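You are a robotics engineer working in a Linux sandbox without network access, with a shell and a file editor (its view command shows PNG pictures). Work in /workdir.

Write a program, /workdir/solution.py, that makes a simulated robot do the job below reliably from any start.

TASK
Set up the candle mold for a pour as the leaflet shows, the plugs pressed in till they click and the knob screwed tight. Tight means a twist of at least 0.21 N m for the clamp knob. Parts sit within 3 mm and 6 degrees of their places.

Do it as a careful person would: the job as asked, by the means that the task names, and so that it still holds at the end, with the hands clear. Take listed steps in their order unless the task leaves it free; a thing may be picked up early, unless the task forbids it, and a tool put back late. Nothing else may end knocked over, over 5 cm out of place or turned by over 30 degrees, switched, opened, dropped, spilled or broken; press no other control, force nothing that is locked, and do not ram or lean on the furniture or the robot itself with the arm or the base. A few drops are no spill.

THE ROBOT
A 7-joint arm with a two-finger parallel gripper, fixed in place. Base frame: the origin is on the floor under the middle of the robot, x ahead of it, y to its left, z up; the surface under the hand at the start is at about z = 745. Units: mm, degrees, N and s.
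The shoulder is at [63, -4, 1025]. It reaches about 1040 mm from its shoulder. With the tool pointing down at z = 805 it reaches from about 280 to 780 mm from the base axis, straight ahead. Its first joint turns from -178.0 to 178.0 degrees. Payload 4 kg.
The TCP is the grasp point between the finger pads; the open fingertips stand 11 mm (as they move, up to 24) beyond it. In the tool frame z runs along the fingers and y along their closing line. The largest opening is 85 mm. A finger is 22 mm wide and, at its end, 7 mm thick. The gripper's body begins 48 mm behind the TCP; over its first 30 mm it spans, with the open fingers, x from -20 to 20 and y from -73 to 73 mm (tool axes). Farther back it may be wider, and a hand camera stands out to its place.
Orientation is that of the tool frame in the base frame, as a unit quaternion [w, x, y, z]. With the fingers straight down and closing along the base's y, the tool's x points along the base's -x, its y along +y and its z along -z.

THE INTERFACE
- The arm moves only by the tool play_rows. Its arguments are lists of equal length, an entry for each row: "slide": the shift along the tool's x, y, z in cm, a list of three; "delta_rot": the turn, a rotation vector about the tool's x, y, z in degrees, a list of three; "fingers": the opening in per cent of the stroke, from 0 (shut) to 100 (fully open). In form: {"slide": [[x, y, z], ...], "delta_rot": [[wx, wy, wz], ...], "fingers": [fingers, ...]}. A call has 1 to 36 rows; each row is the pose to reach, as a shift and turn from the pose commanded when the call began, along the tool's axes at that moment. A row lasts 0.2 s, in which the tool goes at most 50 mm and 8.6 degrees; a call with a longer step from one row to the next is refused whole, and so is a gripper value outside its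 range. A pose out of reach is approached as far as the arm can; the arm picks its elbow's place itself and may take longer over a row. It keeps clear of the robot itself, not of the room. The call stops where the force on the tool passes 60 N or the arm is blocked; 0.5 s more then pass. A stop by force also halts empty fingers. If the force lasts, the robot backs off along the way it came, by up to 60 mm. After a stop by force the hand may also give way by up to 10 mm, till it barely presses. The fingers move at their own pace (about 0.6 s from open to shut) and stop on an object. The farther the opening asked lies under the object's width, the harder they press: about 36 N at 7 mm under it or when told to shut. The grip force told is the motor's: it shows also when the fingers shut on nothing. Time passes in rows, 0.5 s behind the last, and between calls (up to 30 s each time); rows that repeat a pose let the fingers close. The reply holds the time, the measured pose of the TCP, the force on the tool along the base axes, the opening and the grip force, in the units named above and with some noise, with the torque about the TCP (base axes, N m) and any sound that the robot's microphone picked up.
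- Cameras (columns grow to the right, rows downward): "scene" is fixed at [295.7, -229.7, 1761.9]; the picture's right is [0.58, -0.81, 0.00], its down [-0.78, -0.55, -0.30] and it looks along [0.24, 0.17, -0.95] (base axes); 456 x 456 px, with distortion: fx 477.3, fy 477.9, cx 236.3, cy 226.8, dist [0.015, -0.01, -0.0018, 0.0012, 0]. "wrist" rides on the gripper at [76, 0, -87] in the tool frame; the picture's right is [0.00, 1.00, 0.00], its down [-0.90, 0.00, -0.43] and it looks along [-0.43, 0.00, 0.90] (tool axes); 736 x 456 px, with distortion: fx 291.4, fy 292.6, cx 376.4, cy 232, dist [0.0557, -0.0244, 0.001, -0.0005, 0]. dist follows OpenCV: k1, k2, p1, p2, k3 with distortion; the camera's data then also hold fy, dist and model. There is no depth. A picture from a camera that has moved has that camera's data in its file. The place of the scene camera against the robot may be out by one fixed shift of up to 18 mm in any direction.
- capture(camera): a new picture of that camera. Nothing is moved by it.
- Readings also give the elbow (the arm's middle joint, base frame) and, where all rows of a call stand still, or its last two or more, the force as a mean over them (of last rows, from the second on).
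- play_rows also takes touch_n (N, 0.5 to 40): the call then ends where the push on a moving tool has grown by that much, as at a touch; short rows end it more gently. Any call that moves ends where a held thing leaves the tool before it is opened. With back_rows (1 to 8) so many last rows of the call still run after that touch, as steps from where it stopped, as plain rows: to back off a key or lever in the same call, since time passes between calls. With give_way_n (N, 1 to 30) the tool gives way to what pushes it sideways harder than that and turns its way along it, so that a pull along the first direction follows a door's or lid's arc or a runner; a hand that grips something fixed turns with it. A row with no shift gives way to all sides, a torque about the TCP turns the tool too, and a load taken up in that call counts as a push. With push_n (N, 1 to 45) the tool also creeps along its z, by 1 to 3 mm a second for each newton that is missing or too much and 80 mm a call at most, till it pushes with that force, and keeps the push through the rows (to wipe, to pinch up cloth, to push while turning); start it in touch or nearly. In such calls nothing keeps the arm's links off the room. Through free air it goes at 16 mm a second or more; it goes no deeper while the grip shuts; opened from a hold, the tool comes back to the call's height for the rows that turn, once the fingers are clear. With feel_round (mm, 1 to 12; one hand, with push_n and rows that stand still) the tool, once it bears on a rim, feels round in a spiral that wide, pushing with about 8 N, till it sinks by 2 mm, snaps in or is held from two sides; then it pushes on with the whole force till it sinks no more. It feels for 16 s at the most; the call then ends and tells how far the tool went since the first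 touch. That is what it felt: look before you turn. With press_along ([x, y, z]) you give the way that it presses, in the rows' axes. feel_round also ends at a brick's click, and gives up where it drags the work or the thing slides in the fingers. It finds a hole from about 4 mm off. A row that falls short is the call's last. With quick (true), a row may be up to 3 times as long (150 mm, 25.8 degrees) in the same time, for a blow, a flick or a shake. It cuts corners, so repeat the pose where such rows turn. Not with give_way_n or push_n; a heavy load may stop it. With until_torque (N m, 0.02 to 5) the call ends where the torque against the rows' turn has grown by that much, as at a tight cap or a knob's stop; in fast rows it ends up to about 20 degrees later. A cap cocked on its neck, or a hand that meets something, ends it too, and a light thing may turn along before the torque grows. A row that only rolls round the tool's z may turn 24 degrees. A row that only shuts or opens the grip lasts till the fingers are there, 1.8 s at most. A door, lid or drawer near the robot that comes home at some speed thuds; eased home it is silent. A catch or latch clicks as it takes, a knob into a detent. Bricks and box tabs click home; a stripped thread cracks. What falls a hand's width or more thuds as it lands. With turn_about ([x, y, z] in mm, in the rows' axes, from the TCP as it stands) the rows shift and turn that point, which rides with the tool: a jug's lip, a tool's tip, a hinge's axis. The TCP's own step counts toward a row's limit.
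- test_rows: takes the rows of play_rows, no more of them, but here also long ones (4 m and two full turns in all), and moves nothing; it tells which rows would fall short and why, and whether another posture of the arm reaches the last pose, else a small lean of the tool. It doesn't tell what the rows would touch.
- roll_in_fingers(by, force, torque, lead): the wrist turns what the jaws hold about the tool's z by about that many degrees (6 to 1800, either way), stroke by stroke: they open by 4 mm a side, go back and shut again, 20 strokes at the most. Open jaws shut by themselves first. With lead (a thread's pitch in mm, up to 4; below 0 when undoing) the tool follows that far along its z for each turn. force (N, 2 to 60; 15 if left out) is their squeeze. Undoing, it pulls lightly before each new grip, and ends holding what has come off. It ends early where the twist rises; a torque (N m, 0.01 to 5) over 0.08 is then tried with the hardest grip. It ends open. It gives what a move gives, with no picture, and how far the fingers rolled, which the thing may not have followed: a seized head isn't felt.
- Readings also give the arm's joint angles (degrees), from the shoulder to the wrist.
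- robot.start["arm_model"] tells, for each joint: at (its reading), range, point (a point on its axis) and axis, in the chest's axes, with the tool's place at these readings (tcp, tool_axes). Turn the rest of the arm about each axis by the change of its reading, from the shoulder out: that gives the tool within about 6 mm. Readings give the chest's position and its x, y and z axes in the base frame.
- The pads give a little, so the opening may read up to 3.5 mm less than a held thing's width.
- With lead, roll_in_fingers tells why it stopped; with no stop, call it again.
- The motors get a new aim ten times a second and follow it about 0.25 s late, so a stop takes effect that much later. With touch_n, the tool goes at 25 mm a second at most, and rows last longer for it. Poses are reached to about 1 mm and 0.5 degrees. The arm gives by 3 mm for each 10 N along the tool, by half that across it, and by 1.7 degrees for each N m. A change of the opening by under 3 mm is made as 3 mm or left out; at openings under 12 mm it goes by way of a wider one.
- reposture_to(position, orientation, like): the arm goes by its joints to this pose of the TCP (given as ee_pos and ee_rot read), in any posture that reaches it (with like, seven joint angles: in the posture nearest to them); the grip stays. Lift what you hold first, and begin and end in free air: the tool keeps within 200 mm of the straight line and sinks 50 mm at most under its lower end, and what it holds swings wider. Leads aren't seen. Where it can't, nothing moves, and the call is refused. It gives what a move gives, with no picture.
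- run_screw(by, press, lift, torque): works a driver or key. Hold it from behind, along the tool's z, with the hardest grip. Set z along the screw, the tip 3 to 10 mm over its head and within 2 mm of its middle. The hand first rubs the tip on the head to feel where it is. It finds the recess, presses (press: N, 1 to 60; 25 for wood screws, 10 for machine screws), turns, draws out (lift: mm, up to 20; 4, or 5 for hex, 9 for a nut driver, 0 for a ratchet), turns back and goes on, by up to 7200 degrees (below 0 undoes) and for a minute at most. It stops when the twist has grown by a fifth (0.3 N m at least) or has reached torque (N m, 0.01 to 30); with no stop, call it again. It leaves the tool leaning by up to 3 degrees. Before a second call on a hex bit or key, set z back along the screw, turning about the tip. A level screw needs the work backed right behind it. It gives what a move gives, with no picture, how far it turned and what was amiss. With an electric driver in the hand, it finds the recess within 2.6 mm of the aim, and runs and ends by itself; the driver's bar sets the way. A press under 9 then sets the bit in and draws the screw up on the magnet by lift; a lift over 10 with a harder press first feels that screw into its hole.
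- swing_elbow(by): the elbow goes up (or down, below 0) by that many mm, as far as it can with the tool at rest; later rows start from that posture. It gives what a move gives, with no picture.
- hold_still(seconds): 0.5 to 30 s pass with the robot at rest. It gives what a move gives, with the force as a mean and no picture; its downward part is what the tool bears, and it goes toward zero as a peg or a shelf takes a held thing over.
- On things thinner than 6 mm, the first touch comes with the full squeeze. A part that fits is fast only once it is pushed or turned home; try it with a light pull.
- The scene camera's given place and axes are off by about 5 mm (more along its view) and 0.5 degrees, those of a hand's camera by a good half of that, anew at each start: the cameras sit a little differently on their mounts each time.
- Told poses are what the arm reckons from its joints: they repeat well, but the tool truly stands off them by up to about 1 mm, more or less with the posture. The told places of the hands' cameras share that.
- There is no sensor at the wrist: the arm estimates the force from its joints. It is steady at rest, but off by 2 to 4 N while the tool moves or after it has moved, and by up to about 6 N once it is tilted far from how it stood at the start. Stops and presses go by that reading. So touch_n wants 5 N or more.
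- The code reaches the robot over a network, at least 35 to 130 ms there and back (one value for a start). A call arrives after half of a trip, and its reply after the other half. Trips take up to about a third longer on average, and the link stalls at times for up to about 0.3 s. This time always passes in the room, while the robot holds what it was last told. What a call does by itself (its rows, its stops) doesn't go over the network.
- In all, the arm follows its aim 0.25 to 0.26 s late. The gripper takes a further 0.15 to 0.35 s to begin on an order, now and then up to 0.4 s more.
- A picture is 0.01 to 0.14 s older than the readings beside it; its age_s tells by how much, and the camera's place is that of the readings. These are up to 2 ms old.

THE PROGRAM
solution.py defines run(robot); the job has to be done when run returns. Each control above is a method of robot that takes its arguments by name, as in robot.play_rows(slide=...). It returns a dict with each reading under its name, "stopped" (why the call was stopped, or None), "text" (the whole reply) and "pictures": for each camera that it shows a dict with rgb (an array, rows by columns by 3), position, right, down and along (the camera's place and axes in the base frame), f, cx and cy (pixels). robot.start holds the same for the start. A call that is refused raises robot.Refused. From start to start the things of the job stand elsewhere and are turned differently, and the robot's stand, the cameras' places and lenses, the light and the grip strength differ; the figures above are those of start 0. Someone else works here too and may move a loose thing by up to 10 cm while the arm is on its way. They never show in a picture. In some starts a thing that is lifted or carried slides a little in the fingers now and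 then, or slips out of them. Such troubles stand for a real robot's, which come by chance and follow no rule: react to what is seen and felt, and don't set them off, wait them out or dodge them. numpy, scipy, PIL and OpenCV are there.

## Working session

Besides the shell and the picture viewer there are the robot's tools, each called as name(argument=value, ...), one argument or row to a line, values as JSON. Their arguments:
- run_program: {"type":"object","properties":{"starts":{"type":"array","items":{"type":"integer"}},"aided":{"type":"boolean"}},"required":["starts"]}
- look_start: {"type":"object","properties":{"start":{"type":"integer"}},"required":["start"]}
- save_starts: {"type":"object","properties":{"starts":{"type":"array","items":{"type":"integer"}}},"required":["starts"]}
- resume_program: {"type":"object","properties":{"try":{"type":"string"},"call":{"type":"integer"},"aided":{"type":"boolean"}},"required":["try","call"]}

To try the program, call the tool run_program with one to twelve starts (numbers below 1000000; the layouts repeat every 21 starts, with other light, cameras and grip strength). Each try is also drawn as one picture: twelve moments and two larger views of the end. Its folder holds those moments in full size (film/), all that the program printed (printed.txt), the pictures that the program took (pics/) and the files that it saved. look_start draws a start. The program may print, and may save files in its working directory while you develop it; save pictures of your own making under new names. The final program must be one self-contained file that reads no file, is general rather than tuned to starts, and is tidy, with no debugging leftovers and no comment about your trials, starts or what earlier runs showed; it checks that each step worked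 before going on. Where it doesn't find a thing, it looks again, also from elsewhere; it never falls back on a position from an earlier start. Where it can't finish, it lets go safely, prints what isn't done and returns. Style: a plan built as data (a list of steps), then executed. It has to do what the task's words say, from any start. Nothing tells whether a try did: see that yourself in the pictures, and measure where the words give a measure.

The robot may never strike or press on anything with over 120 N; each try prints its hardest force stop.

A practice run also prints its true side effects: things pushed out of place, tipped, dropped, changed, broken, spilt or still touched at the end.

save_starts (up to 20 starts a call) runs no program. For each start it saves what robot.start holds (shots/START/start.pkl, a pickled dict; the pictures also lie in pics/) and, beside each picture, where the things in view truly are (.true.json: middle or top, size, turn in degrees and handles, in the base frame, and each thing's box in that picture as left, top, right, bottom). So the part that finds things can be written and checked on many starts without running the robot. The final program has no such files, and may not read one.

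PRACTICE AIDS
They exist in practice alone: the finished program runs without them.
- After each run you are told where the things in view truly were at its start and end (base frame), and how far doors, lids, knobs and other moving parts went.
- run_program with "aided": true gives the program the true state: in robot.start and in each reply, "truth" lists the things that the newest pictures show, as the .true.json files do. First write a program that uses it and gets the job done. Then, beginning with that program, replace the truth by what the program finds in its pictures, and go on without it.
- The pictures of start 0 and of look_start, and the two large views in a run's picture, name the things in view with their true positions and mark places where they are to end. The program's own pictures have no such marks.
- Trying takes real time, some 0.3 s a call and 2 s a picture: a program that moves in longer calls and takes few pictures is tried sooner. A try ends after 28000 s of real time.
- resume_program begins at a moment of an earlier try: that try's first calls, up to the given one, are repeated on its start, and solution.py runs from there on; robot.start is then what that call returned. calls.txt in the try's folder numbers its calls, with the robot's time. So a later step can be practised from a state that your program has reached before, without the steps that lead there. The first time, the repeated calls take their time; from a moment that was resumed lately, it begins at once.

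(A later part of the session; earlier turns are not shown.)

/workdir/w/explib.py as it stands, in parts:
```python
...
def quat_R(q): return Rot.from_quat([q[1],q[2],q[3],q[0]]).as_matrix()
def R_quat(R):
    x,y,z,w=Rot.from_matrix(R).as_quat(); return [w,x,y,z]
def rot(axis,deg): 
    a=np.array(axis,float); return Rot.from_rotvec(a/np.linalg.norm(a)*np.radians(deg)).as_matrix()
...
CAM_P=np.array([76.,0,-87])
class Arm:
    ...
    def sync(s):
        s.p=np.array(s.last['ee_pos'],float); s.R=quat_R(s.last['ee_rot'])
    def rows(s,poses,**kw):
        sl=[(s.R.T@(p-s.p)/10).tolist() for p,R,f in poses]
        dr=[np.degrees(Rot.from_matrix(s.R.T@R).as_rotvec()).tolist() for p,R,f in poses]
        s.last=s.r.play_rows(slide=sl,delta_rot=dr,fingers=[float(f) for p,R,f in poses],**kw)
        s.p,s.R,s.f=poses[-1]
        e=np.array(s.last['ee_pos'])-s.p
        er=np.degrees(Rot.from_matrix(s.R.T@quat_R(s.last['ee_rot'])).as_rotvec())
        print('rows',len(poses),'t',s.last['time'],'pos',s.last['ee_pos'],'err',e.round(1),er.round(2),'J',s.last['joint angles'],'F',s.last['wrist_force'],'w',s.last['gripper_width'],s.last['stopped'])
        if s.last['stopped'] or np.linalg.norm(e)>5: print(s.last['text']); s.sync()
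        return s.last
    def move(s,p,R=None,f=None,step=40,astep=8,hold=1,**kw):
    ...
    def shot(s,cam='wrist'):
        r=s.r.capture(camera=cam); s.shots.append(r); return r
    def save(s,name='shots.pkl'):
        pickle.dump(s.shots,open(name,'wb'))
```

View /workdir/w/m.png

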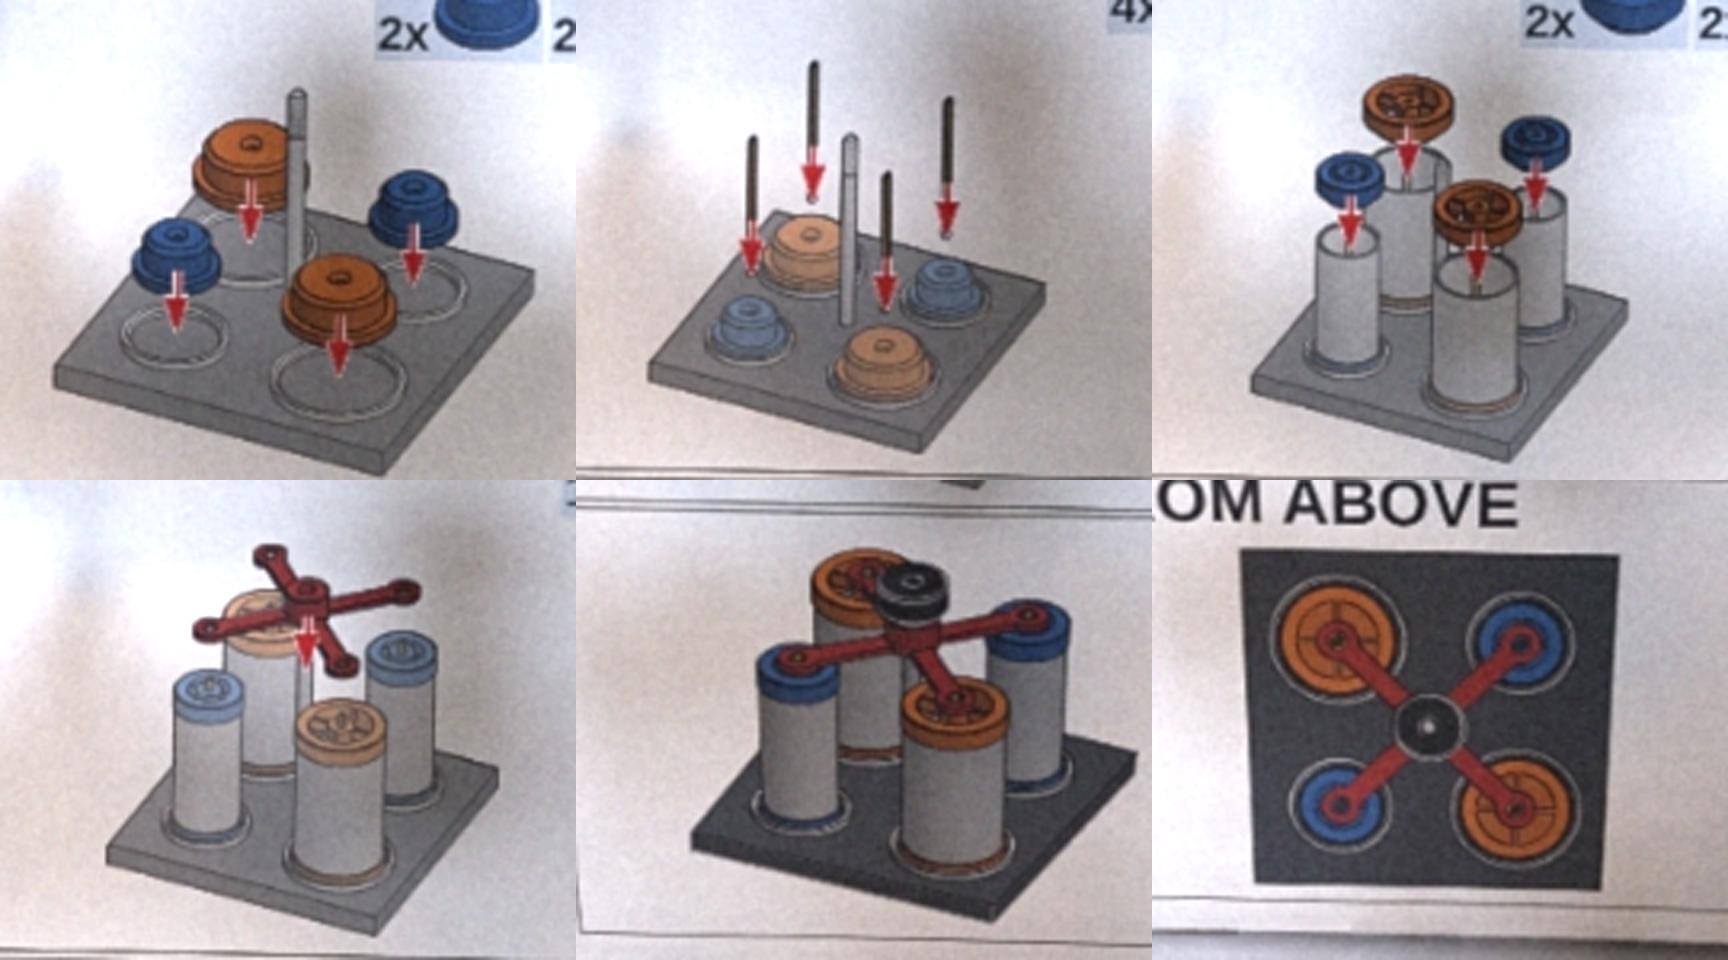

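run_program(
  starts=[0],
  aided=true,
)

```text
start 0: the program ran to its end; ended at 100 s after 88 calls; force stops 0; side effects: none; picture: runs/003_start0/film.png
truly, at the start (base frame, mm): wick pin middle [710.0, -94.0, 797.0], turned -90.0 degrees; wide mold tube middle [645.0, 253.0, 789.0], turned -125.0 degrees; wide centering ring middle [416.0, 21.0, 753.0], turned 139.0 degrees; wick pin middle [710.0, -134.0, 797.0], turned -90.0 degrees; slim mold tube middle [659.0, -84.0, 789.0], turned -56.0 degrees; slim centering ring middle [704.0, 9.0, 762.0], turned -37.0 degrees; wick pin middle [710.0, -174.0, 797.0], turned -90.0 degrees; slim mold tube middle [585.0, 403.0, 789.0], turned 145.0 degrees; slim centering ring middle [545.0, -238.0, 762.0], turned 177.0 degrees; wick pin middle [710.0, -214.0, 797.0], turned -90.0 degrees; wide mold tube middle [687.0, 402.0, 789.0], turned -164.0 degrees; wide centering ring middle [615.0, -165.0, 762.0], turned -90.0 degrees; clamp cross middle [555.0, -342.0, 762.0], turned -42.0 degrees; wide mold plug middle [493.0, 325.0, 764.0], turned -75.0 degrees; slim mold plug middle [404.0, -63.0, 755.0], turned -119.0 degrees; slim mold plug middle [743.0, 151.0, 764.0], turned -79.0 degrees
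truly, at the end (base frame, mm): wick pin middle [710.0, -94.0, 797.0], turned -90.0 degrees; wide mold tube middle [645.0, 253.0, 789.0], turned -125.0 degrees; wide centering ring middle [416.0, 21.0, 753.0], turned 139.0 degrees; wick pin middle [710.0, -134.0, 797.0], turned -90.0 degrees; slim mold tube middle [659.0, -84.0, 789.0], turned -56.0 degrees; slim centering ring middle [704.0, 9.0, 762.0], turned -37.0 degrees; wick pin middle [710.0, -174.0, 797.0], turned -90.0 degrees; slim mold tube middle [585.0, 403.0, 789.0], turned 145.0 degrees; slim centering ring middle [545.0, -238.0, 762.0], turned 177.0 degrees; wick pin middle [710.0, -214.0, 797.0], turned -90.0 degrees; wide mold tube middle [687.0, 402.0, 789.0], turned -164.0 degrees; wide centering ring middle [615.0, -165.0, 762.0], turned -90.0 degrees; clamp cross middle [555.0, -342.0, 762.0], turned -42.0 degrees; wide mold plug middle [493.0, 325.0, 764.0], turned -75.0 degrees; slim mold plug middle [404.0, -63.0, 755.0], turned -119.0 degrees; slim mold plug middle [743.0, 151.0, 764.0], turned -79.0 degrees
554.8, -341.8, 929.6] err [-0.2  0.2 -0.4] [-0.1  -0.05  0.18] J [-25.7, 45.6, 19.9, 60.9, -14.5, 75.7, 98.8] F [-0.2, 0.4, 1.0] w 85.3 None
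rows 5 t 80.4 pos [572.0, -317.0, 929.5] err [ 0.2  0.7 -0.5] [-0.02  0.2   0.08] J [-6.8, 51.5, 31.6, 57.4, 0.4, 78.5, 83.6] F [0.3, -1.0, -1.4] w 85.3 None
rows 4 t 81.8 pos [571.5, -316.6, 824.5] err [-0.3  1.1 -0.9] [0.08 0.25 0.06] J [-6.1, 58.2, 31.1, 64.4, -1.9, 66.1, 80.9] F [0.9, 0.9, -0.2] w 85.3 None
rows 4 t 83.3 pos [571.6, -317.4, 929.3] err [-0.2  0.3 -0.7] [-0.05 -0.06 -0.07] J [-6.9, 51.5, 31.3, 57.4, 0.9, 78.5, 83.4] F [0.3, -0.8, 0.3] w 85.3 None
rows 5 t 84.9 pos [696.5, -250.9, 929.4] err [-0.5  0.1 -0.6] [-0.06  0.09  0.26] J [-18.4, 61.5, 16.0, 26.5, -14.1, 92.9, 93.7] F [0.0, 2.0, 0.3] w 85.3 None
rows 5 t 86.4 pos [696.9, -250.0, 807.2] err [-0.1  1.  -0.8] [-0.06  0.09  0.26] J [-16.4, 65.2, 17.1, 41.4, -16.1, 74.9, 96.3] F [0.5, 1.2, -1.6] w 85.3 None
rows 5 t 88.0 pos [696.7, -251.0, 930.4] err [-0.3  0.   0.4] [-0.22  0.12  0.26] J [-18.3, 61.4, 16.6, 26.6, -14.6, 92.9, 93.8] F [1.0, -0.7, -0.2] w 85.3 None
rows 5 t 89.6 pos [707.9, -222.7, 930.1] err [0.1 0.8 0.1] [ 0.06 -0.12  0.03] J [-4.6, 68.0, 27.6, 17.8, -0.4, 99.2, 84.6] F [0.9, -0.4, 0.2] w 85.3 None
rows 4 t 90.9 pos [707.5, -222.5, 825.8] err [-0.3  1.  -0.6] [ 0.06 -0.12  0.03] J [-1.5, 70.7, 28.8, 32.5, -2.2, 83.4, 81.6] F [0.6, 1.1, -0.9] w 85.3 None
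rows 4 t 92.5 pos [707.4, -223.9, 930.0] err [-0.4 -0.4  0. ] [-0.1  -0.09  0.06] J [-4.5, 67.9, 28.3, 18.1, -1.1, 99.0, 84.8] F [-1.1, 1.4, 0.0] w 85.3 None
rows 5 t 94.0 pos [709.9, -194.2, 929.6] err [-0.1 -0.2 -0.4] [-0.11  0.34  0.21] J [-13.2, 59.7, 15.8, 30.4, -13.9, 90.8, 94.3] F [1.0, 1.3, 2.5] w 85.3 None
rows 3 t 95.2 pos [710.3, -193.5, 874.1] err [ 0.3  0.5 -0.9] [0.02 0.16 0.05] J [-12.5, 60.9, 15.2, 38.1, -13.6, 82.1, 95.1] F [0.8, 1.4, 1.1] w 85.3 None
rows 3 t 96.4 pos [709.7, -193.7, 929.7] err [-0.3  0.3 -0.3] [-0.14  0.18  0.21] J [-13.3, 59.6, 14.9, 30.4, -13.1, 90.7, 94.0] F [0.4, 1.9, 0.4] w 85.3 None
rows 5 t 97.9 pos [721.5, -152.6, 929.4] err [-0.6  0.9 -0.6] [0.19 0.05 0.16] J [1.7, 66.8, 25.9, 20.5, 1.2, 98.3, 83.2] F [0.2, 1.3, -0.9] w 85.3 None
rows 3 t 99.2 pos [721.9, -152.5, 880.3] err [-0.2  1.  -0.3] [0.12 0.14 0.18] J [3.7, 67.7, 28.9, 28.8, -1.9, 90.0, 82.2] F [-1.7, -2.2, -0.6] w 85.3 None
rows 3 t 100.4 pos [721.7, -153.2, 929.8] err [-0.4  0.3 -0.2] [0.12 0.14 0.18] J [2.1, 66.8, 28.7, 20.7, -1.5, 98.1, 83.8] F [1.3, -0.5, 0.0] w 85.3 None
```

```bash
cd /workdir && cat > w/a.py <<'E'
import pickle, cv2, numpy as np
S=pickle.load(open('runs/003_start0/shots.pkl','rb'))
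ims=[s['pictures']['wrist']['rgb'][::-1,::-1,::-1] for s in S]
def c(i,w=200,h=200):
    return cv2.convertScaleAbs(cv2.resize(ims[i][100:300,260:460] if i%2==0 else ims[i][80:280,260:460],None,fx=1.9,fy=1.9,interpolation=cv2.INTER_CUBIC),alpha=1.3)
L=[c(i) for i in (0,1,2,3,4,5,10,11,12,13,14,15,18,19,7)]
cv2.imwrite('w/m.png',np.vstack([np.hstack(L[k:k+5]) for k in (0,5,10)]))
L=[cv2.convertScaleAbs(ims[i],alpha=1.3) for i in (8,9,16,17,20,21)]
cv2.imwrite('w/m2.png',np.vstack([np.hstack(L[k:k+2]) for k in (0,2,4)]))
E
python3 w/a.py
```

```text
(no output)
```

View /workdir/w/m.png

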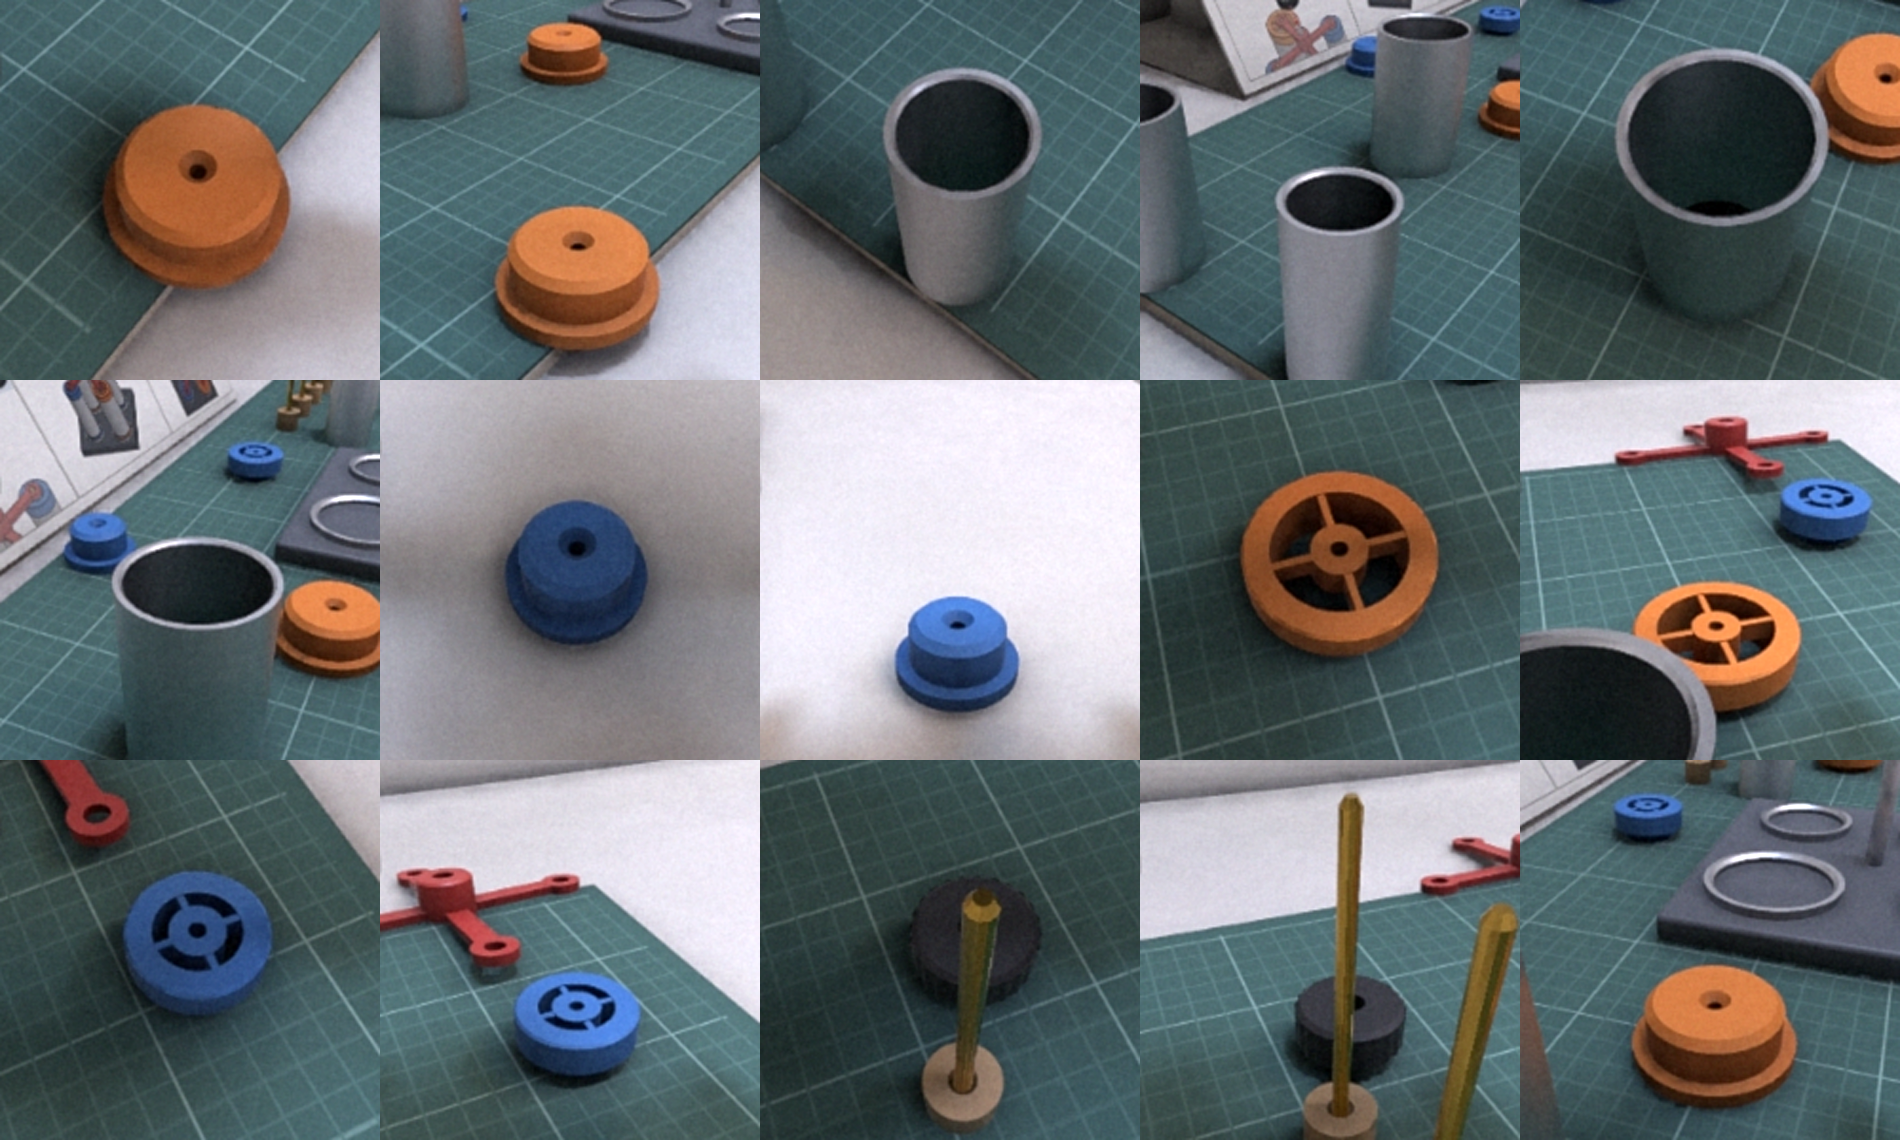

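View /workdir/w/m2.png

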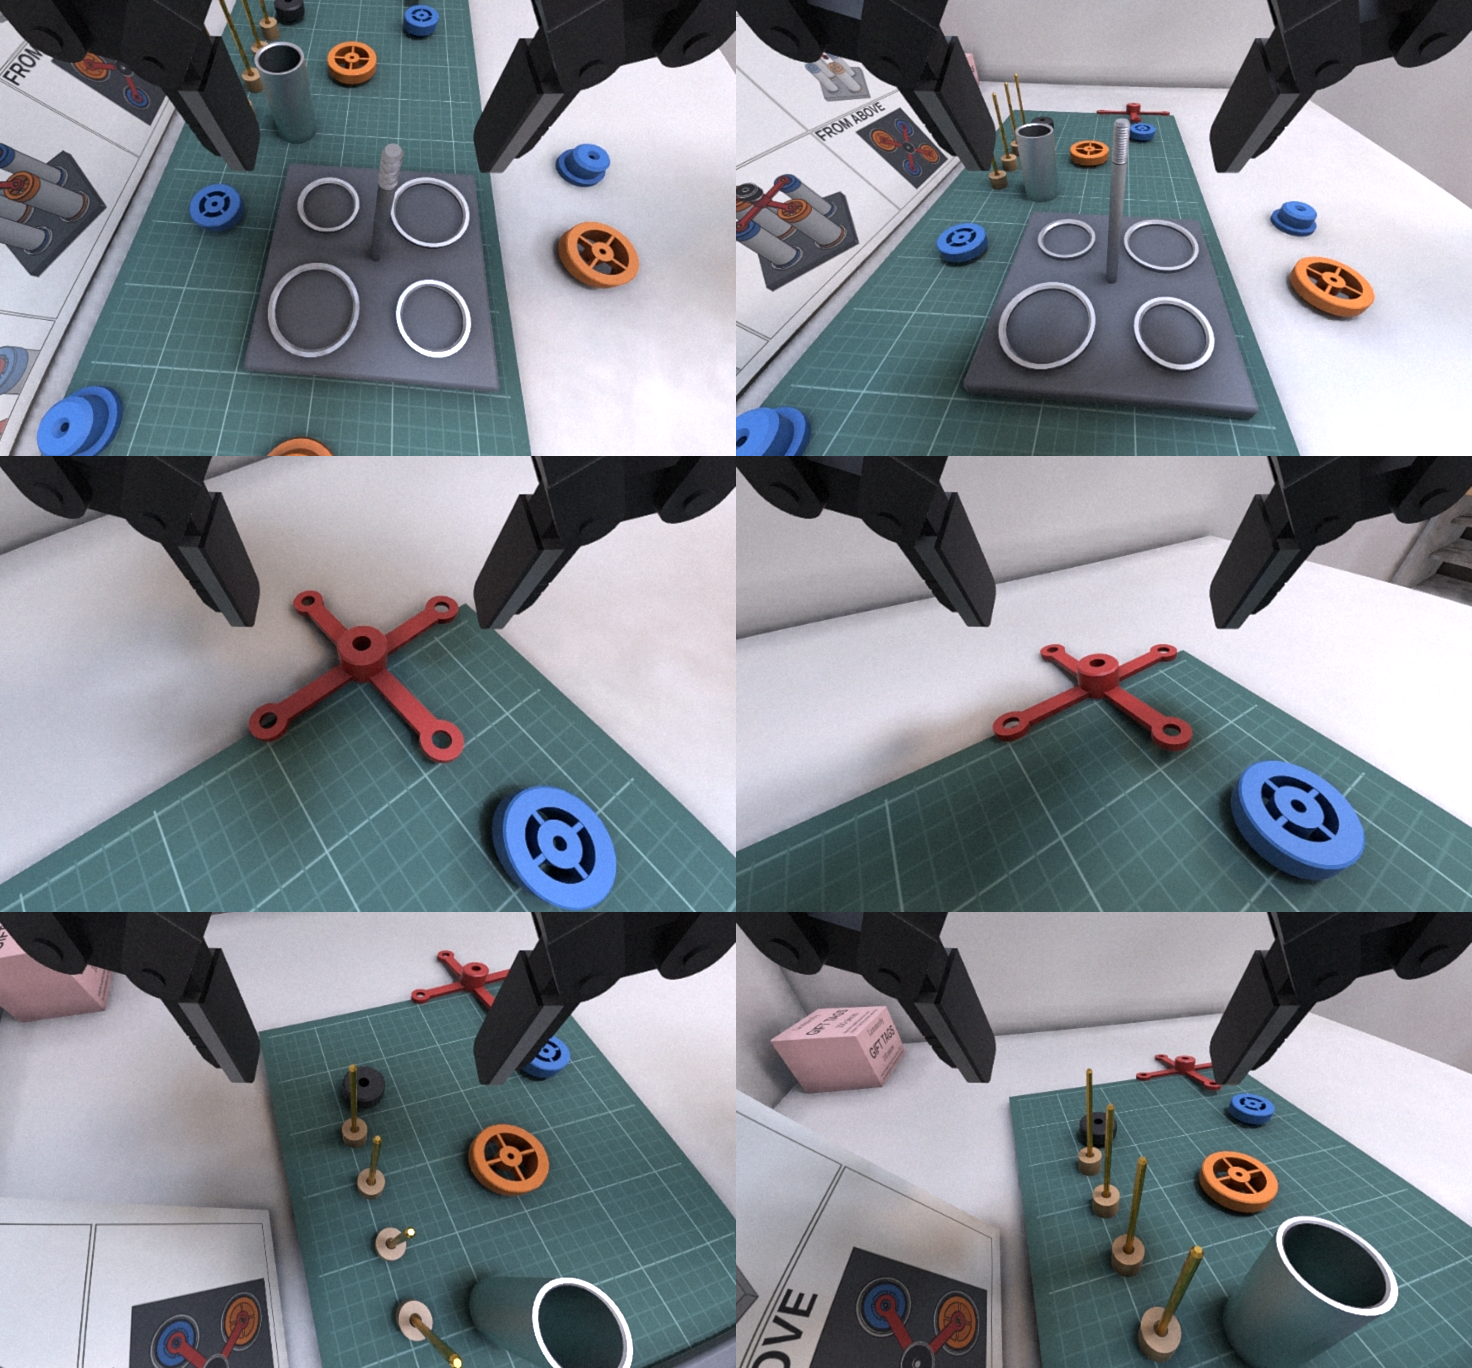

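```bash
cd /workdir && cat > w/a.py <<'E'
import pickle, numpy as np, cv2, sys
sys.path.insert(0,'w')
from explib import *
for i in range(0,20,3):
    s=pickle.load(open(f'shots/{i}/start.pkl','rb')); c=s['pictures']['wrist']; R=quat_R(s['ee_rot'])
    g=cv2.cvtColor(c['rgb'],cv2.COLOR_RGB2GRAY)
    print(i,(R.T@(c['position']-s['ee_pos'])).round(1),(R.T@c['along']).round(4),(R.T@c['right']).round(4),c['cx'],c['cy'],c['fy'],c['dist'])
L=[cv2.convertScaleAbs(cv2.imread(f'shots/{i}/pics/000_wrist.png')[260:380,190:560],alpha=1.5) for i in range(12)]
cv2.imwrite('w/m.png',np.vstack([np.hstack(L[k:k+3]) for k in (0,3,6,9)]))
E
python3 w/a.py
cat >> w/explib.py <<'E'
def tool(h,lean=0,toward=0):
    t=np.radians(toward)
    return rot([np.sin(t),-np.cos(t),0],lean)@rot([0,0,1],h)@np.diag([1.,-1,-1])
def polar(r,az,z): return np.array([60+r*np.cos(np.radians(az)),r*np.sin(np.radians(az)),z])
def canon(a,az=0):
    a.last=a.r.reposture_to(position=polar(450,az,1020).tolist(),orientation=R_quat(tool(az)),like=[-az,20,0,85,0,75,0]); a.sync()
    print('canon',a.last['time'],a.last['joint angles'],a.last['ee_pos'])
E
sed -i "s/^        print('rows'/        if VERB: print('rows'/; s/^DOWN=/VERB=False\nDOWN=/" w/explib.py
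cat > w/e1.py <<'E'
def run(robot):
    global VERB
    a=Arm(robot)
    print(robot.start['joint angles'])
    canon(a,0)
    c=robot.start['pictures']['scene']
    for h in (0,45,90):
        a.move([480,-130,1250],tool(h-20,45,-100)); r=a.shot('scene')
    a.move([480,0,1000],tool(0))
    # fingertip travel
    for f in (100,75,50,25,0):
        a.move([400,200,790],tool(30),f,hold=4)
        r=a.move([400,200,750],step=5,touch_n=6,hold=0)
        r2=robot.hold_still(seconds=0.5)
        print(f,r['gripper_width'],r['ee_pos'],r['wrist_force'],r2['ee_pos'],r2['wrist_force'])
    a.move([400,200,900])
    a.save()
E
cat w/explib.py w/e1.py > solution.py
```

```text
0 [ 76.8  -0.6 -86.2] [-0.4307  0.0015  0.9024] [ 4.0e-04  1.0e+00 -1.5e-03] 376.4 232.0 292.6 [ 0.0557 -0.0244  0.001  -0.0005  0.    ]
3 [ 76.2   0.3 -86.1] [-0.4306  0.0021  0.9025] [ 2.0e-04  1.0e+00 -2.3e-03] 376.4 232.0 292.6 [ 0.0557 -0.0244  0.001  -0.0005  0.    ]
6 [ 76.9  -0.8 -86. ] [-4.287e-01 -3.000e-04  9.035e-01] [9.e-04 1.e+00 9.e-04] 376.4 232.0 292.6 [ 0.0557 -0.0244  0.001  -0.0005  0.    ]
9 [ 76.    0.8 -86. ] [-0.4312  0.0021  0.9023] [ 0.0017  1.     -0.0015] 376.4 232.0 292.6 [ 0.0557 -0.0244  0.001  -0.0005  0.    ]
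12 [ 76.8   0.8 -86. ] [-4.303e-01 -9.000e-04  9.028e-01] [5.0e-04 1.0e+00 1.2e-03] 376.4 232.0 292.6 [ 0.0557 -0.0244  0.001  -0.0005  0.    ]
15 [ 76.    0.4 -86.3] [-0.4287  0.0017  0.9034] [ 2.3e-03  1.0e+00 -8.0e-04] 376.4 232.0 292.6 [ 0.0557 -0.0244  0.001  -0.0005  0.    ]
18 [ 76.7   0.5 -86.2] [-4.286e-01  3.000e-04  9.036e-01] [1.3e-03 1.0e+00 3.0e-04] 376.4 232.0 292.6 [ 0.0557 -0.0244  0.001  -0.0005  0.    ]
```

run_program(
  starts=[0],
)

```text
start 0: the program ran to its end; ended at 43 s after 24 calls; force stops 0; side effects: none; picture: runs/004_start0/film.png
truly, at the start (base frame, mm): wick pin middle [710.0, -94.0, 797.0], turned -90.0 degrees; wide mold tube middle [645.0, 253.0, 789.0], turned -125.0 degrees; wide centering ring middle [416.0, 21.0, 753.0], turned 139.0 degrees; wick pin middle [710.0, -134.0, 797.0], turned -90.0 degrees; slim mold tube middle [659.0, -84.0, 789.0], turned -56.0 degrees; slim centering ring middle [704.0, 9.0, 762.0], turned -37.0 degrees; wick pin middle [710.0, -174.0, 797.0], turned -90.0 degrees; slim mold tube middle [585.0, 403.0, 789.0], turned 145.0 degrees; slim centering ring middle [545.0, -238.0, 762.0], turned 177.0 degrees; wick pin middle [710.0, -214.0, 797.0], turned -90.0 degrees; wide mold tube middle [687.0, 402.0, 789.0], turned -164.0 degrees; wide centering ring middle [615.0, -165.0, 762.0], turned -90.0 degrees; clamp cross middle [555.0, -342.0, 762.0], turned -42.0 degrees; wide mold plug middle [493.0, 325.0, 764.0], turned -75.0 degrees; slim mold plug middle [404.0, -63.0, 755.0], turned -119.0 degrees; slim mold plug middle [743.0, 151.0, 764.0], turned -79.0 degrees
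truly, at the end (base frame, mm): wick pin middle [710.0, -94.0, 797.0], turned -90.0 degrees; wide mold tube middle [645.0, 253.0, 789.0], turned -125.0 degrees; wide centering ring middle [416.0, 21.0, 753.0], turned 139.0 degrees; wick pin middle [710.0, -134.0, 797.0], turned -90.0 degrees; slim mold tube middle [659.0, -84.0, 789.0], turned -56.0 degrees; slim centering ring middle [704.0, 9.0, 762.0], turned -37.0 degrees; wick pin middle [710.0, -174.0, 797.0], turned -90.0 degrees; slim mold tube middle [585.0, 403.0, 789.0], turned 145.0 degrees; slim centering ring middle [545.0, -238.0, 762.0], turned 177.0 degrees; wick pin middle [710.0, -214.0, 797.0], turned -90.0 degrees; wide mold tube middle [687.0, 402.0, 789.0], turned -164.0 degrees; wide centering ring middle [615.0, -165.0, 762.0], turned -90.0 degrees; clamp cross middle [555.0, -342.0, 762.0], turned -42.0 degrees; wide mold plug middle [493.0, 325.0, 764.0], turned -75.0 degrees; slim mold plug middle [404.0, -63.0, 755.0], turned -119.0 degrees; slim mold plug middle [743.0, 151.0, 764.0], turned -79.0 degrees
1.8, -0.4, 1.3]
moment: [0.1, 0.36, 0.11]
gripper_width: 64.5
grip_force: 0.3
joint angles: [26.8, 38.3, -5.0, 116.5, 7.2, 25.5, -6.9]
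elbow: [295.0, 113.2, 1355.0]
joints allow a turn about the tool's z of: [240.0, -240.0]
chest position: [-0.0, 0.1, 1024.8]
chest axes: [[1.0, 0.0, 0.0], [0.0, 1.0, 0.0], [0.0, 0.0, 1.0]]
stopped in row 8: the force on the tool changed by as much as was asked; the commanded pose now lies on the row's line, as far along as the tool got
75 64.5 [399.5, 200.6, 762.7] [1.8, -0.4, 1.3] [399.7, 200.6, 762.7] [1.6, -0.4, 0.7]
time: 31.2
ee_pos: [399.9, 200.0, 766.9]
ee_rot: [0.0, 0.966, 0.257, 0.0]
wrist_force: [0.5, 1.4, 1.1]
moment: [-0.07, 0.11, -0.1]
gripper_width: 42.4
grip_force: 0.0
joint angles: [26.7, 37.7, -5.0, 116.2, 6.9, 26.3, -7.1]
elbow: [292.1, 111.0, 1358.2]
joints allow a turn about the tool's z of: [240.0, -240.0]
chest position: [-0.0, 0.1, 1024.8]
chest axes: [[1.0, 0.0, 0.0], [0.0, 1.0, 0.0], [0.0, 0.0, 1.0]]
stopped in row 6: the force on the tool changed by as much as was asked; the commanded pose now lies on the row's line, as far along as the tool got
50 42.4 [399.9, 200.0, 766.9] [0.5, 1.4, 1.1] [400.1, 200.2, 766.9] [0.4, 1.7, 0.6]
time: 35.6
ee_pos: [400.6, 200.2, 769.0]
ee_rot: [0.0, 0.966, 0.257, 0.0]
wrist_force: [-0.4, 0.7, 0.0]
moment: [-0.05, 0.13, -0.04]
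gripper_width: 21.3
grip_force: 0.1
joint angles: [26.6, 37.5, -5.1, 116.1, 6.9, 26.7, -7.0]
elbow: [290.9, 110.1, 1358.9]
joints allow a turn about the tool's z of: [240.0, -240.0]
chest position: [-0.0, 0.1, 1024.8]
chest axes: [[1.0, 0.0, 0.0], [0.0, 1.0, 0.0], [0.0, 0.0, 1.0]]
stopped in row 6: the force on the tool changed by as much as was asked; the commanded pose now lies on the row's line, as far along as the tool got
25 21.3 [400.6, 200.2, 769.0] [-0.4, 0.7, 0.0] [400.9, 200.1, 769.0] [-0.1, 0.6, -1.1]
time: 40.0
ee_pos: [400.2, 199.9, 769.0]
ee_rot: [0.0, 0.965, 0.262, 0.0]
wrist_force: [0.2, 0.4, 2.9]
moment: [-0.04, 0.17, 0.15]
gripper_width: 0.0
grip_force: 26.0
joint angles: [26.5, 37.5, -5.2, 116.2, 7.1, 26.6, -6.7]
elbow: [291.1, 109.1, 1359.2]
joints allow a turn about the tool's z of: [240.0, -240.0]
chest position: [-0.0, 0.1, 1024.8]
chest axes: [[1.0, 0.0, 0.0], [0.0, 1.0, 0.0], [0.0, 0.0, 1.0]]
stopped in row 6: the force on the tool changed by as much as was asked; the commanded pose now lies on the row's line, as far along as the tool got
0 0.0 [400.2, 199.9, 769.0] [0.2, 0.4, 2.9] [400.4, 200.0, 769.0] [0.4, 0.4, 2.4]
```

View /workdir/w/m.png

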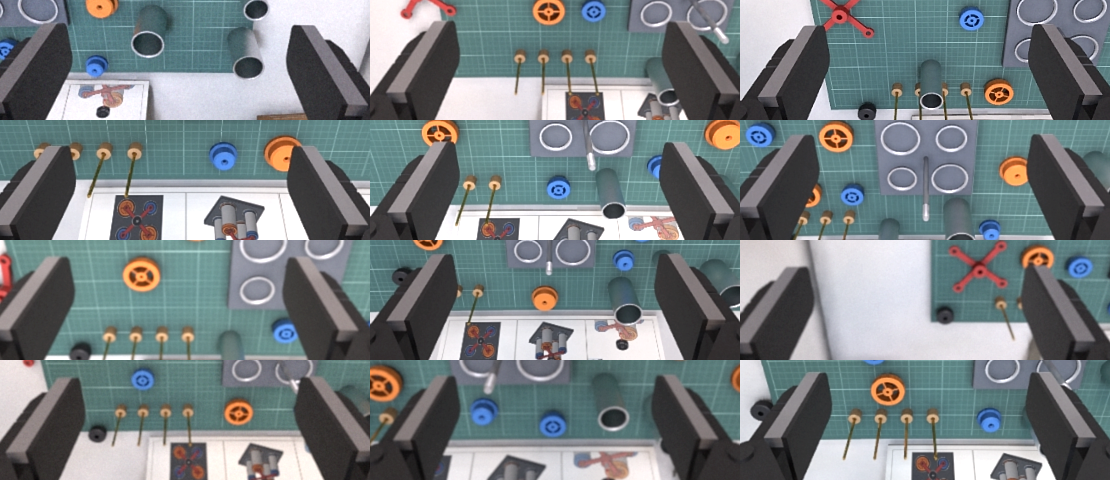

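```bash
cd /workdir && grep -E "^[0-9]+ |canon|^\[" runs/004_start0/printed.txt | cut -c1-200; cat > w/a.py <<'E'
import pickle, cv2, numpy as np, sys
sys.path.insert(0,'w')
from explib import *
S=pickle.load(open('runs/004_start0/shots.pkl','rb'))
L=[]
def proj(c,P):
    d=P-c['position']; x=d@c['right']/(d@c['along']); y=d@c['down']/(d@c['along'])
    return np.array([c['cx']+c['f']*x,c['cy']+c['f']*y])
for s,h in zip(S,(0,45,90)):
    c=s['pictures']['scene']; im=cv2.convertScaleAbs(cv2.resize(c['rgb'][:,:,::-1],None,fx=2,fy=2,interpolation=cv2.INTER_CUBIC),alpha=1.4)
    R=rot([np.sin(np.radians(-100)),-np.cos(np.radians(-100)),0],45)@rot([0,0,1],h-20)@np.diag([1.,-1,-1]); p=np.array([480,-130,1250.])
    for z in range(0,-201,-50):
        for x in range(-100,101,50):
            q=proj(c,p+R@[x,0,z])*2+.5
            cv2.circle(im,(int(q[0]),int(q[1])),2,(0,255,255),-1)
    q=(proj(c,p+R@[0,0,-80])*2).astype(int)
    im=cv2.copyMakeBorder(im,300,300,300,300,0)
    L.append(im[q[1]:q[1]+600,q[0]:q[0]+600])
cv2.imwrite('w/m.png',np.hstack(L))
E
python3 w/a.py
```

```text
[34.5, 25.2, -6.4, 68.4, 2.7, 86.5, 139.5]
canon 7.7 [-0.1, 20.6, 0.2, 85.8, -0.2, 73.6, 0.5] [510.2, 0.6, 1020.3]
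100 85.3 [400.7, 198.8, 756.1] [1.0, 0.6, 0.9] [400.8, 199.0, 756.2] [0.9, 0.9, 0.4]
75 64.5 [399.5, 200.6, 762.7] [1.8, -0.4, 1.3] [399.7, 200.6, 762.7] [1.6, -0.4, 0.7]
50 42.4 [399.9, 200.0, 766.9] [0.5, 1.4, 1.1] [400.1, 200.2, 766.9] [0.4, 1.7, 0.6]
25 21.3 [400.6, 200.2, 769.0] [-0.4, 0.7, 0.0] [400.9, 200.1, 769.0] [-0.1, 0.6, -1.1]
0 0.0 [400.2, 199.9, 769.0] [0.2, 0.4, 2.9] [400.4, 200.0, 769.0] [0.4, 0.4, 2.4]
```

View /workdir/w/m.png

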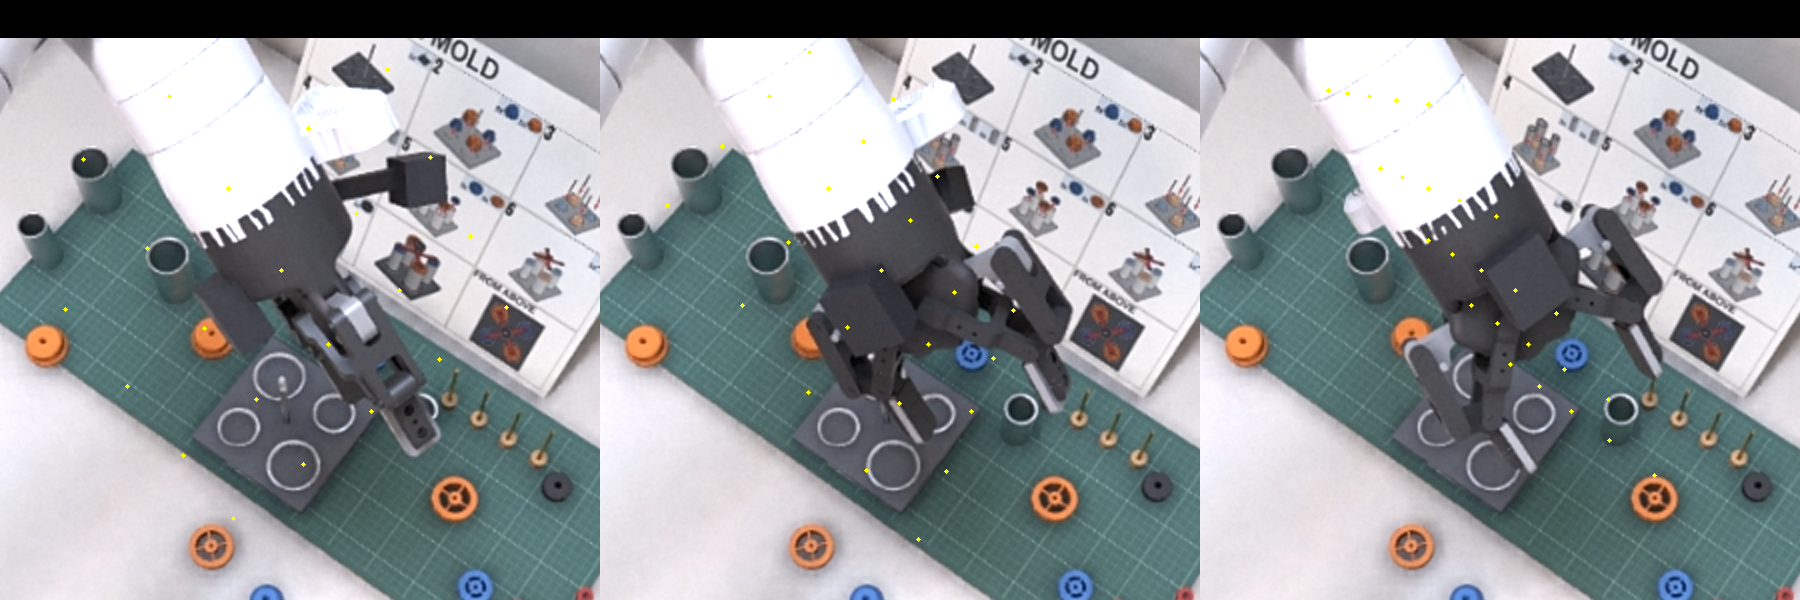

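```bash
cd /workdir && cat > w/e1.py <<'E'
def reach_ok(p,R): 
    w=p-309.5*R[:,2]; return np.hypot(np.hypot(w[0],w[1])-62,w[2]-1025)<715
def run(robot):
    a=Arm(robot)
    canon(a,-20)
    d=np.array([-np.sin(np.radians(12)),0,np.cos(np.radians(12))])
    for x,y in ((470,-200),(470,100),(470,400),(720,400),(720,100),(720,-200)):
        az=np.degrees(np.arctan2(y,x))
        for lean in range(12,60,2):
            R=tool(az,lean,az); p=np.array([x,y,750.])-380*R@d-R@CAM_P
            if reach_ok(p,R): break
        a.move(p,R); r=a.shot(); r['read']=a.last
    r=a.shot('scene'); r['read']=a.last
    a.save()
E
sed -i "s/^    print('canon'.*//" w/explib.py
cat w/explib.py w/e1.py > solution.py; python3 -c "
import sys; sys.path.insert(0,'w')
from explib import *
print(tool(0,20,0)[:,2], tool(40,20,40)[:,2])"
```

```text
[ 0.34202014  0.         -0.93969262] [ 0.26200263  0.21984631 -0.93969262]
```

run_program(
  starts=[2,10],
)

```text
start 2: the program ran to its end; ended at 21 s after 14 calls; force stops 0; side effects: none; picture: runs/005_start2/film.png
truly, at the start (base frame, mm): wick pin middle [760.0, 56.0, 797.0], turned -90.0 degrees; wide mold tube middle [739.0, 407.0, 789.0], turned -111.0 degrees; wide centering ring middle [479.0, 129.0, 753.0], turned 113.0 degrees; wick pin middle [760.0, 16.0, 797.0], turned -90.0 degrees; slim mold tube middle [717.0, -6.0, 789.0], turned 126.0 degrees; slim centering ring middle [611.0, 56.0, 762.0], turned 20.0 degrees; wick pin middle [760.0, -24.0, 797.0], turned -90.0 degrees; slim mold tube middle [476.0, 358.0, 763.0], turned -90.0 degrees; slim centering ring middle [430.0, 39.0, 753.0], turned 137.0 degrees; wick pin middle [760.0, -64.0, 797.0], turned -90.0 degrees; wide mold tube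 middle [717.0, 563.0, 789.0], turned 167.0 degrees; wide centering ring middle [763.0, 112.0, 762.0], turned -111.0 degrees; clamp cross middle [603.0, -144.0, 762.0], turned -1.0 degrees; wide mold plug middle [560.0, 511.0, 764.0], turned -148.0 degrees; slim mold plug middle [594.0, 353.0, 764.0], turned -35.0 degrees; slim mold plug middle [759.0, 226.0, 764.0], turned -138.0 degrees
truly, at the end (base frame, mm): wick pin middle [760.0, 56.0, 797.0], turned -90.0 degrees; wide mold tube middle [739.0, 407.0, 789.0], turned -111.0 degrees; wide centering ring middle [479.0, 129.0, 753.0], turned 113.0 degrees; wick pin middle [760.0, 16.0, 797.0], turned -90.0 degrees; slim mold tube middle [717.0, -6.0, 789.0], turned 126.0 degrees; slim centering ring middle [611.0, 56.0, 762.0], turned 20.0 degrees; wick pin middle [760.0, -24.0, 797.0], turned -90.0 degrees; slim mold tube middle [476.0, 358.0, 763.0], turned -90.0 degrees; slim centering ring middle [430.0, 39.0, 753.0], turned 137.0 degrees; wick pin middle [760.0, -64.0, 797.0], turned -90.0 degrees; wide mold tube middle [717.0, 563.0, 789.0], turned 167.0 degrees; wide centering ring middle [763.0, 112.0, 762.0], turned -111.0 degrees; clamp cross middle [603.0, -144.0, 762.0], turned -1.0 degrees; wide mold plug middle [560.0, 511.0, 764.0], turned -148.0 degrees; slim mold plug middle [594.0, 353.0, 764.0], turned -35.0 degrees; slim mold plug middle [759.0, 226.0, 764.0], turned -138.0 degrees

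start 10: the program ran to its end; ended at 22 s after 14 calls; force stops 0; side effects: none; picture: runs/005_start10/film.png
truly, at the start (base frame, mm): wick pin middle [710.0, 6.0, 797.0], turned -90.0 degrees; wide mold tube middle [700.0, 345.0, 789.0], turned -90.0 degrees; wide centering ring middle [411.0, 81.0, 753.0], turned 95.0 degrees; wick pin middle [710.0, -34.0, 797.0], turned -90.0 degrees; slim mold tube middle [663.0, 265.0, 789.0], turned 12.0 degrees; slim centering ring middle [726.0, 194.0, 762.0], turned 91.0 degrees; wick pin middle [710.0, -74.0, 797.0], turned -90.0 degrees; slim mold tube middle [396.0, 365.0, 780.0], turned 177.0 degrees; slim centering ring middle [486.0, -104.0, 762.0], turned -54.0 degrees; wick pin middle [710.0, -114.0, 797.0], turned -90.0 degrees; wide mold tube middle [811.0, 411.0, 768.0], turned 90.0 degrees; wide centering ring middle [654.0, -30.0, 762.0], turned -57.0 degrees; clamp cross middle [561.0, -202.0, 762.0], turned -17.0 degrees; wide mold plug middle [649.0, 457.0, 764.0], turned -68.0 degrees; slim mold plug middle [542.0, 441.0, 764.0], turned 153.0 degrees; slim mold plug middle [705.0, 97.0, 764.0], turned -26.0 degrees
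truly, at the end (base frame, mm): wick pin middle [710.0, 6.0, 797.0], turned -90.0 degrees; wide mold tube middle [700.0, 345.0, 789.0], turned -90.0 degrees; wide centering ring middle [411.0, 81.0, 753.0], turned 95.0 degrees; wick pin middle [710.0, -34.0, 797.0], turned -90.0 degrees; slim mold tube middle [663.0, 265.0, 789.0], turned 12.0 degrees; slim centering ring middle [726.0, 194.0, 762.0], turned 91.0 degrees; wick pin middle [710.0, -74.0, 797.0], turned -90.0 degrees; slim mold tube middle [396.0, 365.0, 780.0], turned 177.0 degrees; slim centering ring middle [486.0, -104.0, 762.0], turned -54.0 degrees; wick pin middle [710.0, -114.0, 797.0], turned -90.0 degrees; wide mold tube middle [811.0, 411.0, 768.0], turned 90.0 degrees; wide centering ring middle [654.0, -30.0, 762.0], turned -57.0 degrees; clamp cross middle [561.0, -202.0, 762.0], turned -17.0 degrees; wide mold plug middle [649.0, 457.0, 764.0], turned -68.0 degrees; slim mold plug middle [542.0, 441.0, 764.0], turned 153.0 degrees; slim mold plug middle [705.0, 97.0, 764.0], turned -26.0 degrees
```

```bash
cd /workdir && cat > w/mont.py <<'E'
import pickle, cv2, numpy as np, sys
S=pickle.load(open(sys.argv[1]+'/shots.pkl','rb'))
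idx=[int(a) for a in sys.argv[2:]] or range(6)
L=[cv2.convertScaleAbs(S[i]['pictures']['wrist']['rgb'][:,:,::-1],alpha=1.15) for i in idx]
if len(L)%2: L.append(L[0]*0)
cv2.imwrite('w/m.png',np.vstack([np.hstack(L[k:k+2]) for k in range(0,len(L),2)]))
E
python3 w/mont.py runs/005_start10; cp w/m.png w/m2.png;  python3 w/mont.py runs/005_start2
```

```text
(no output)
```

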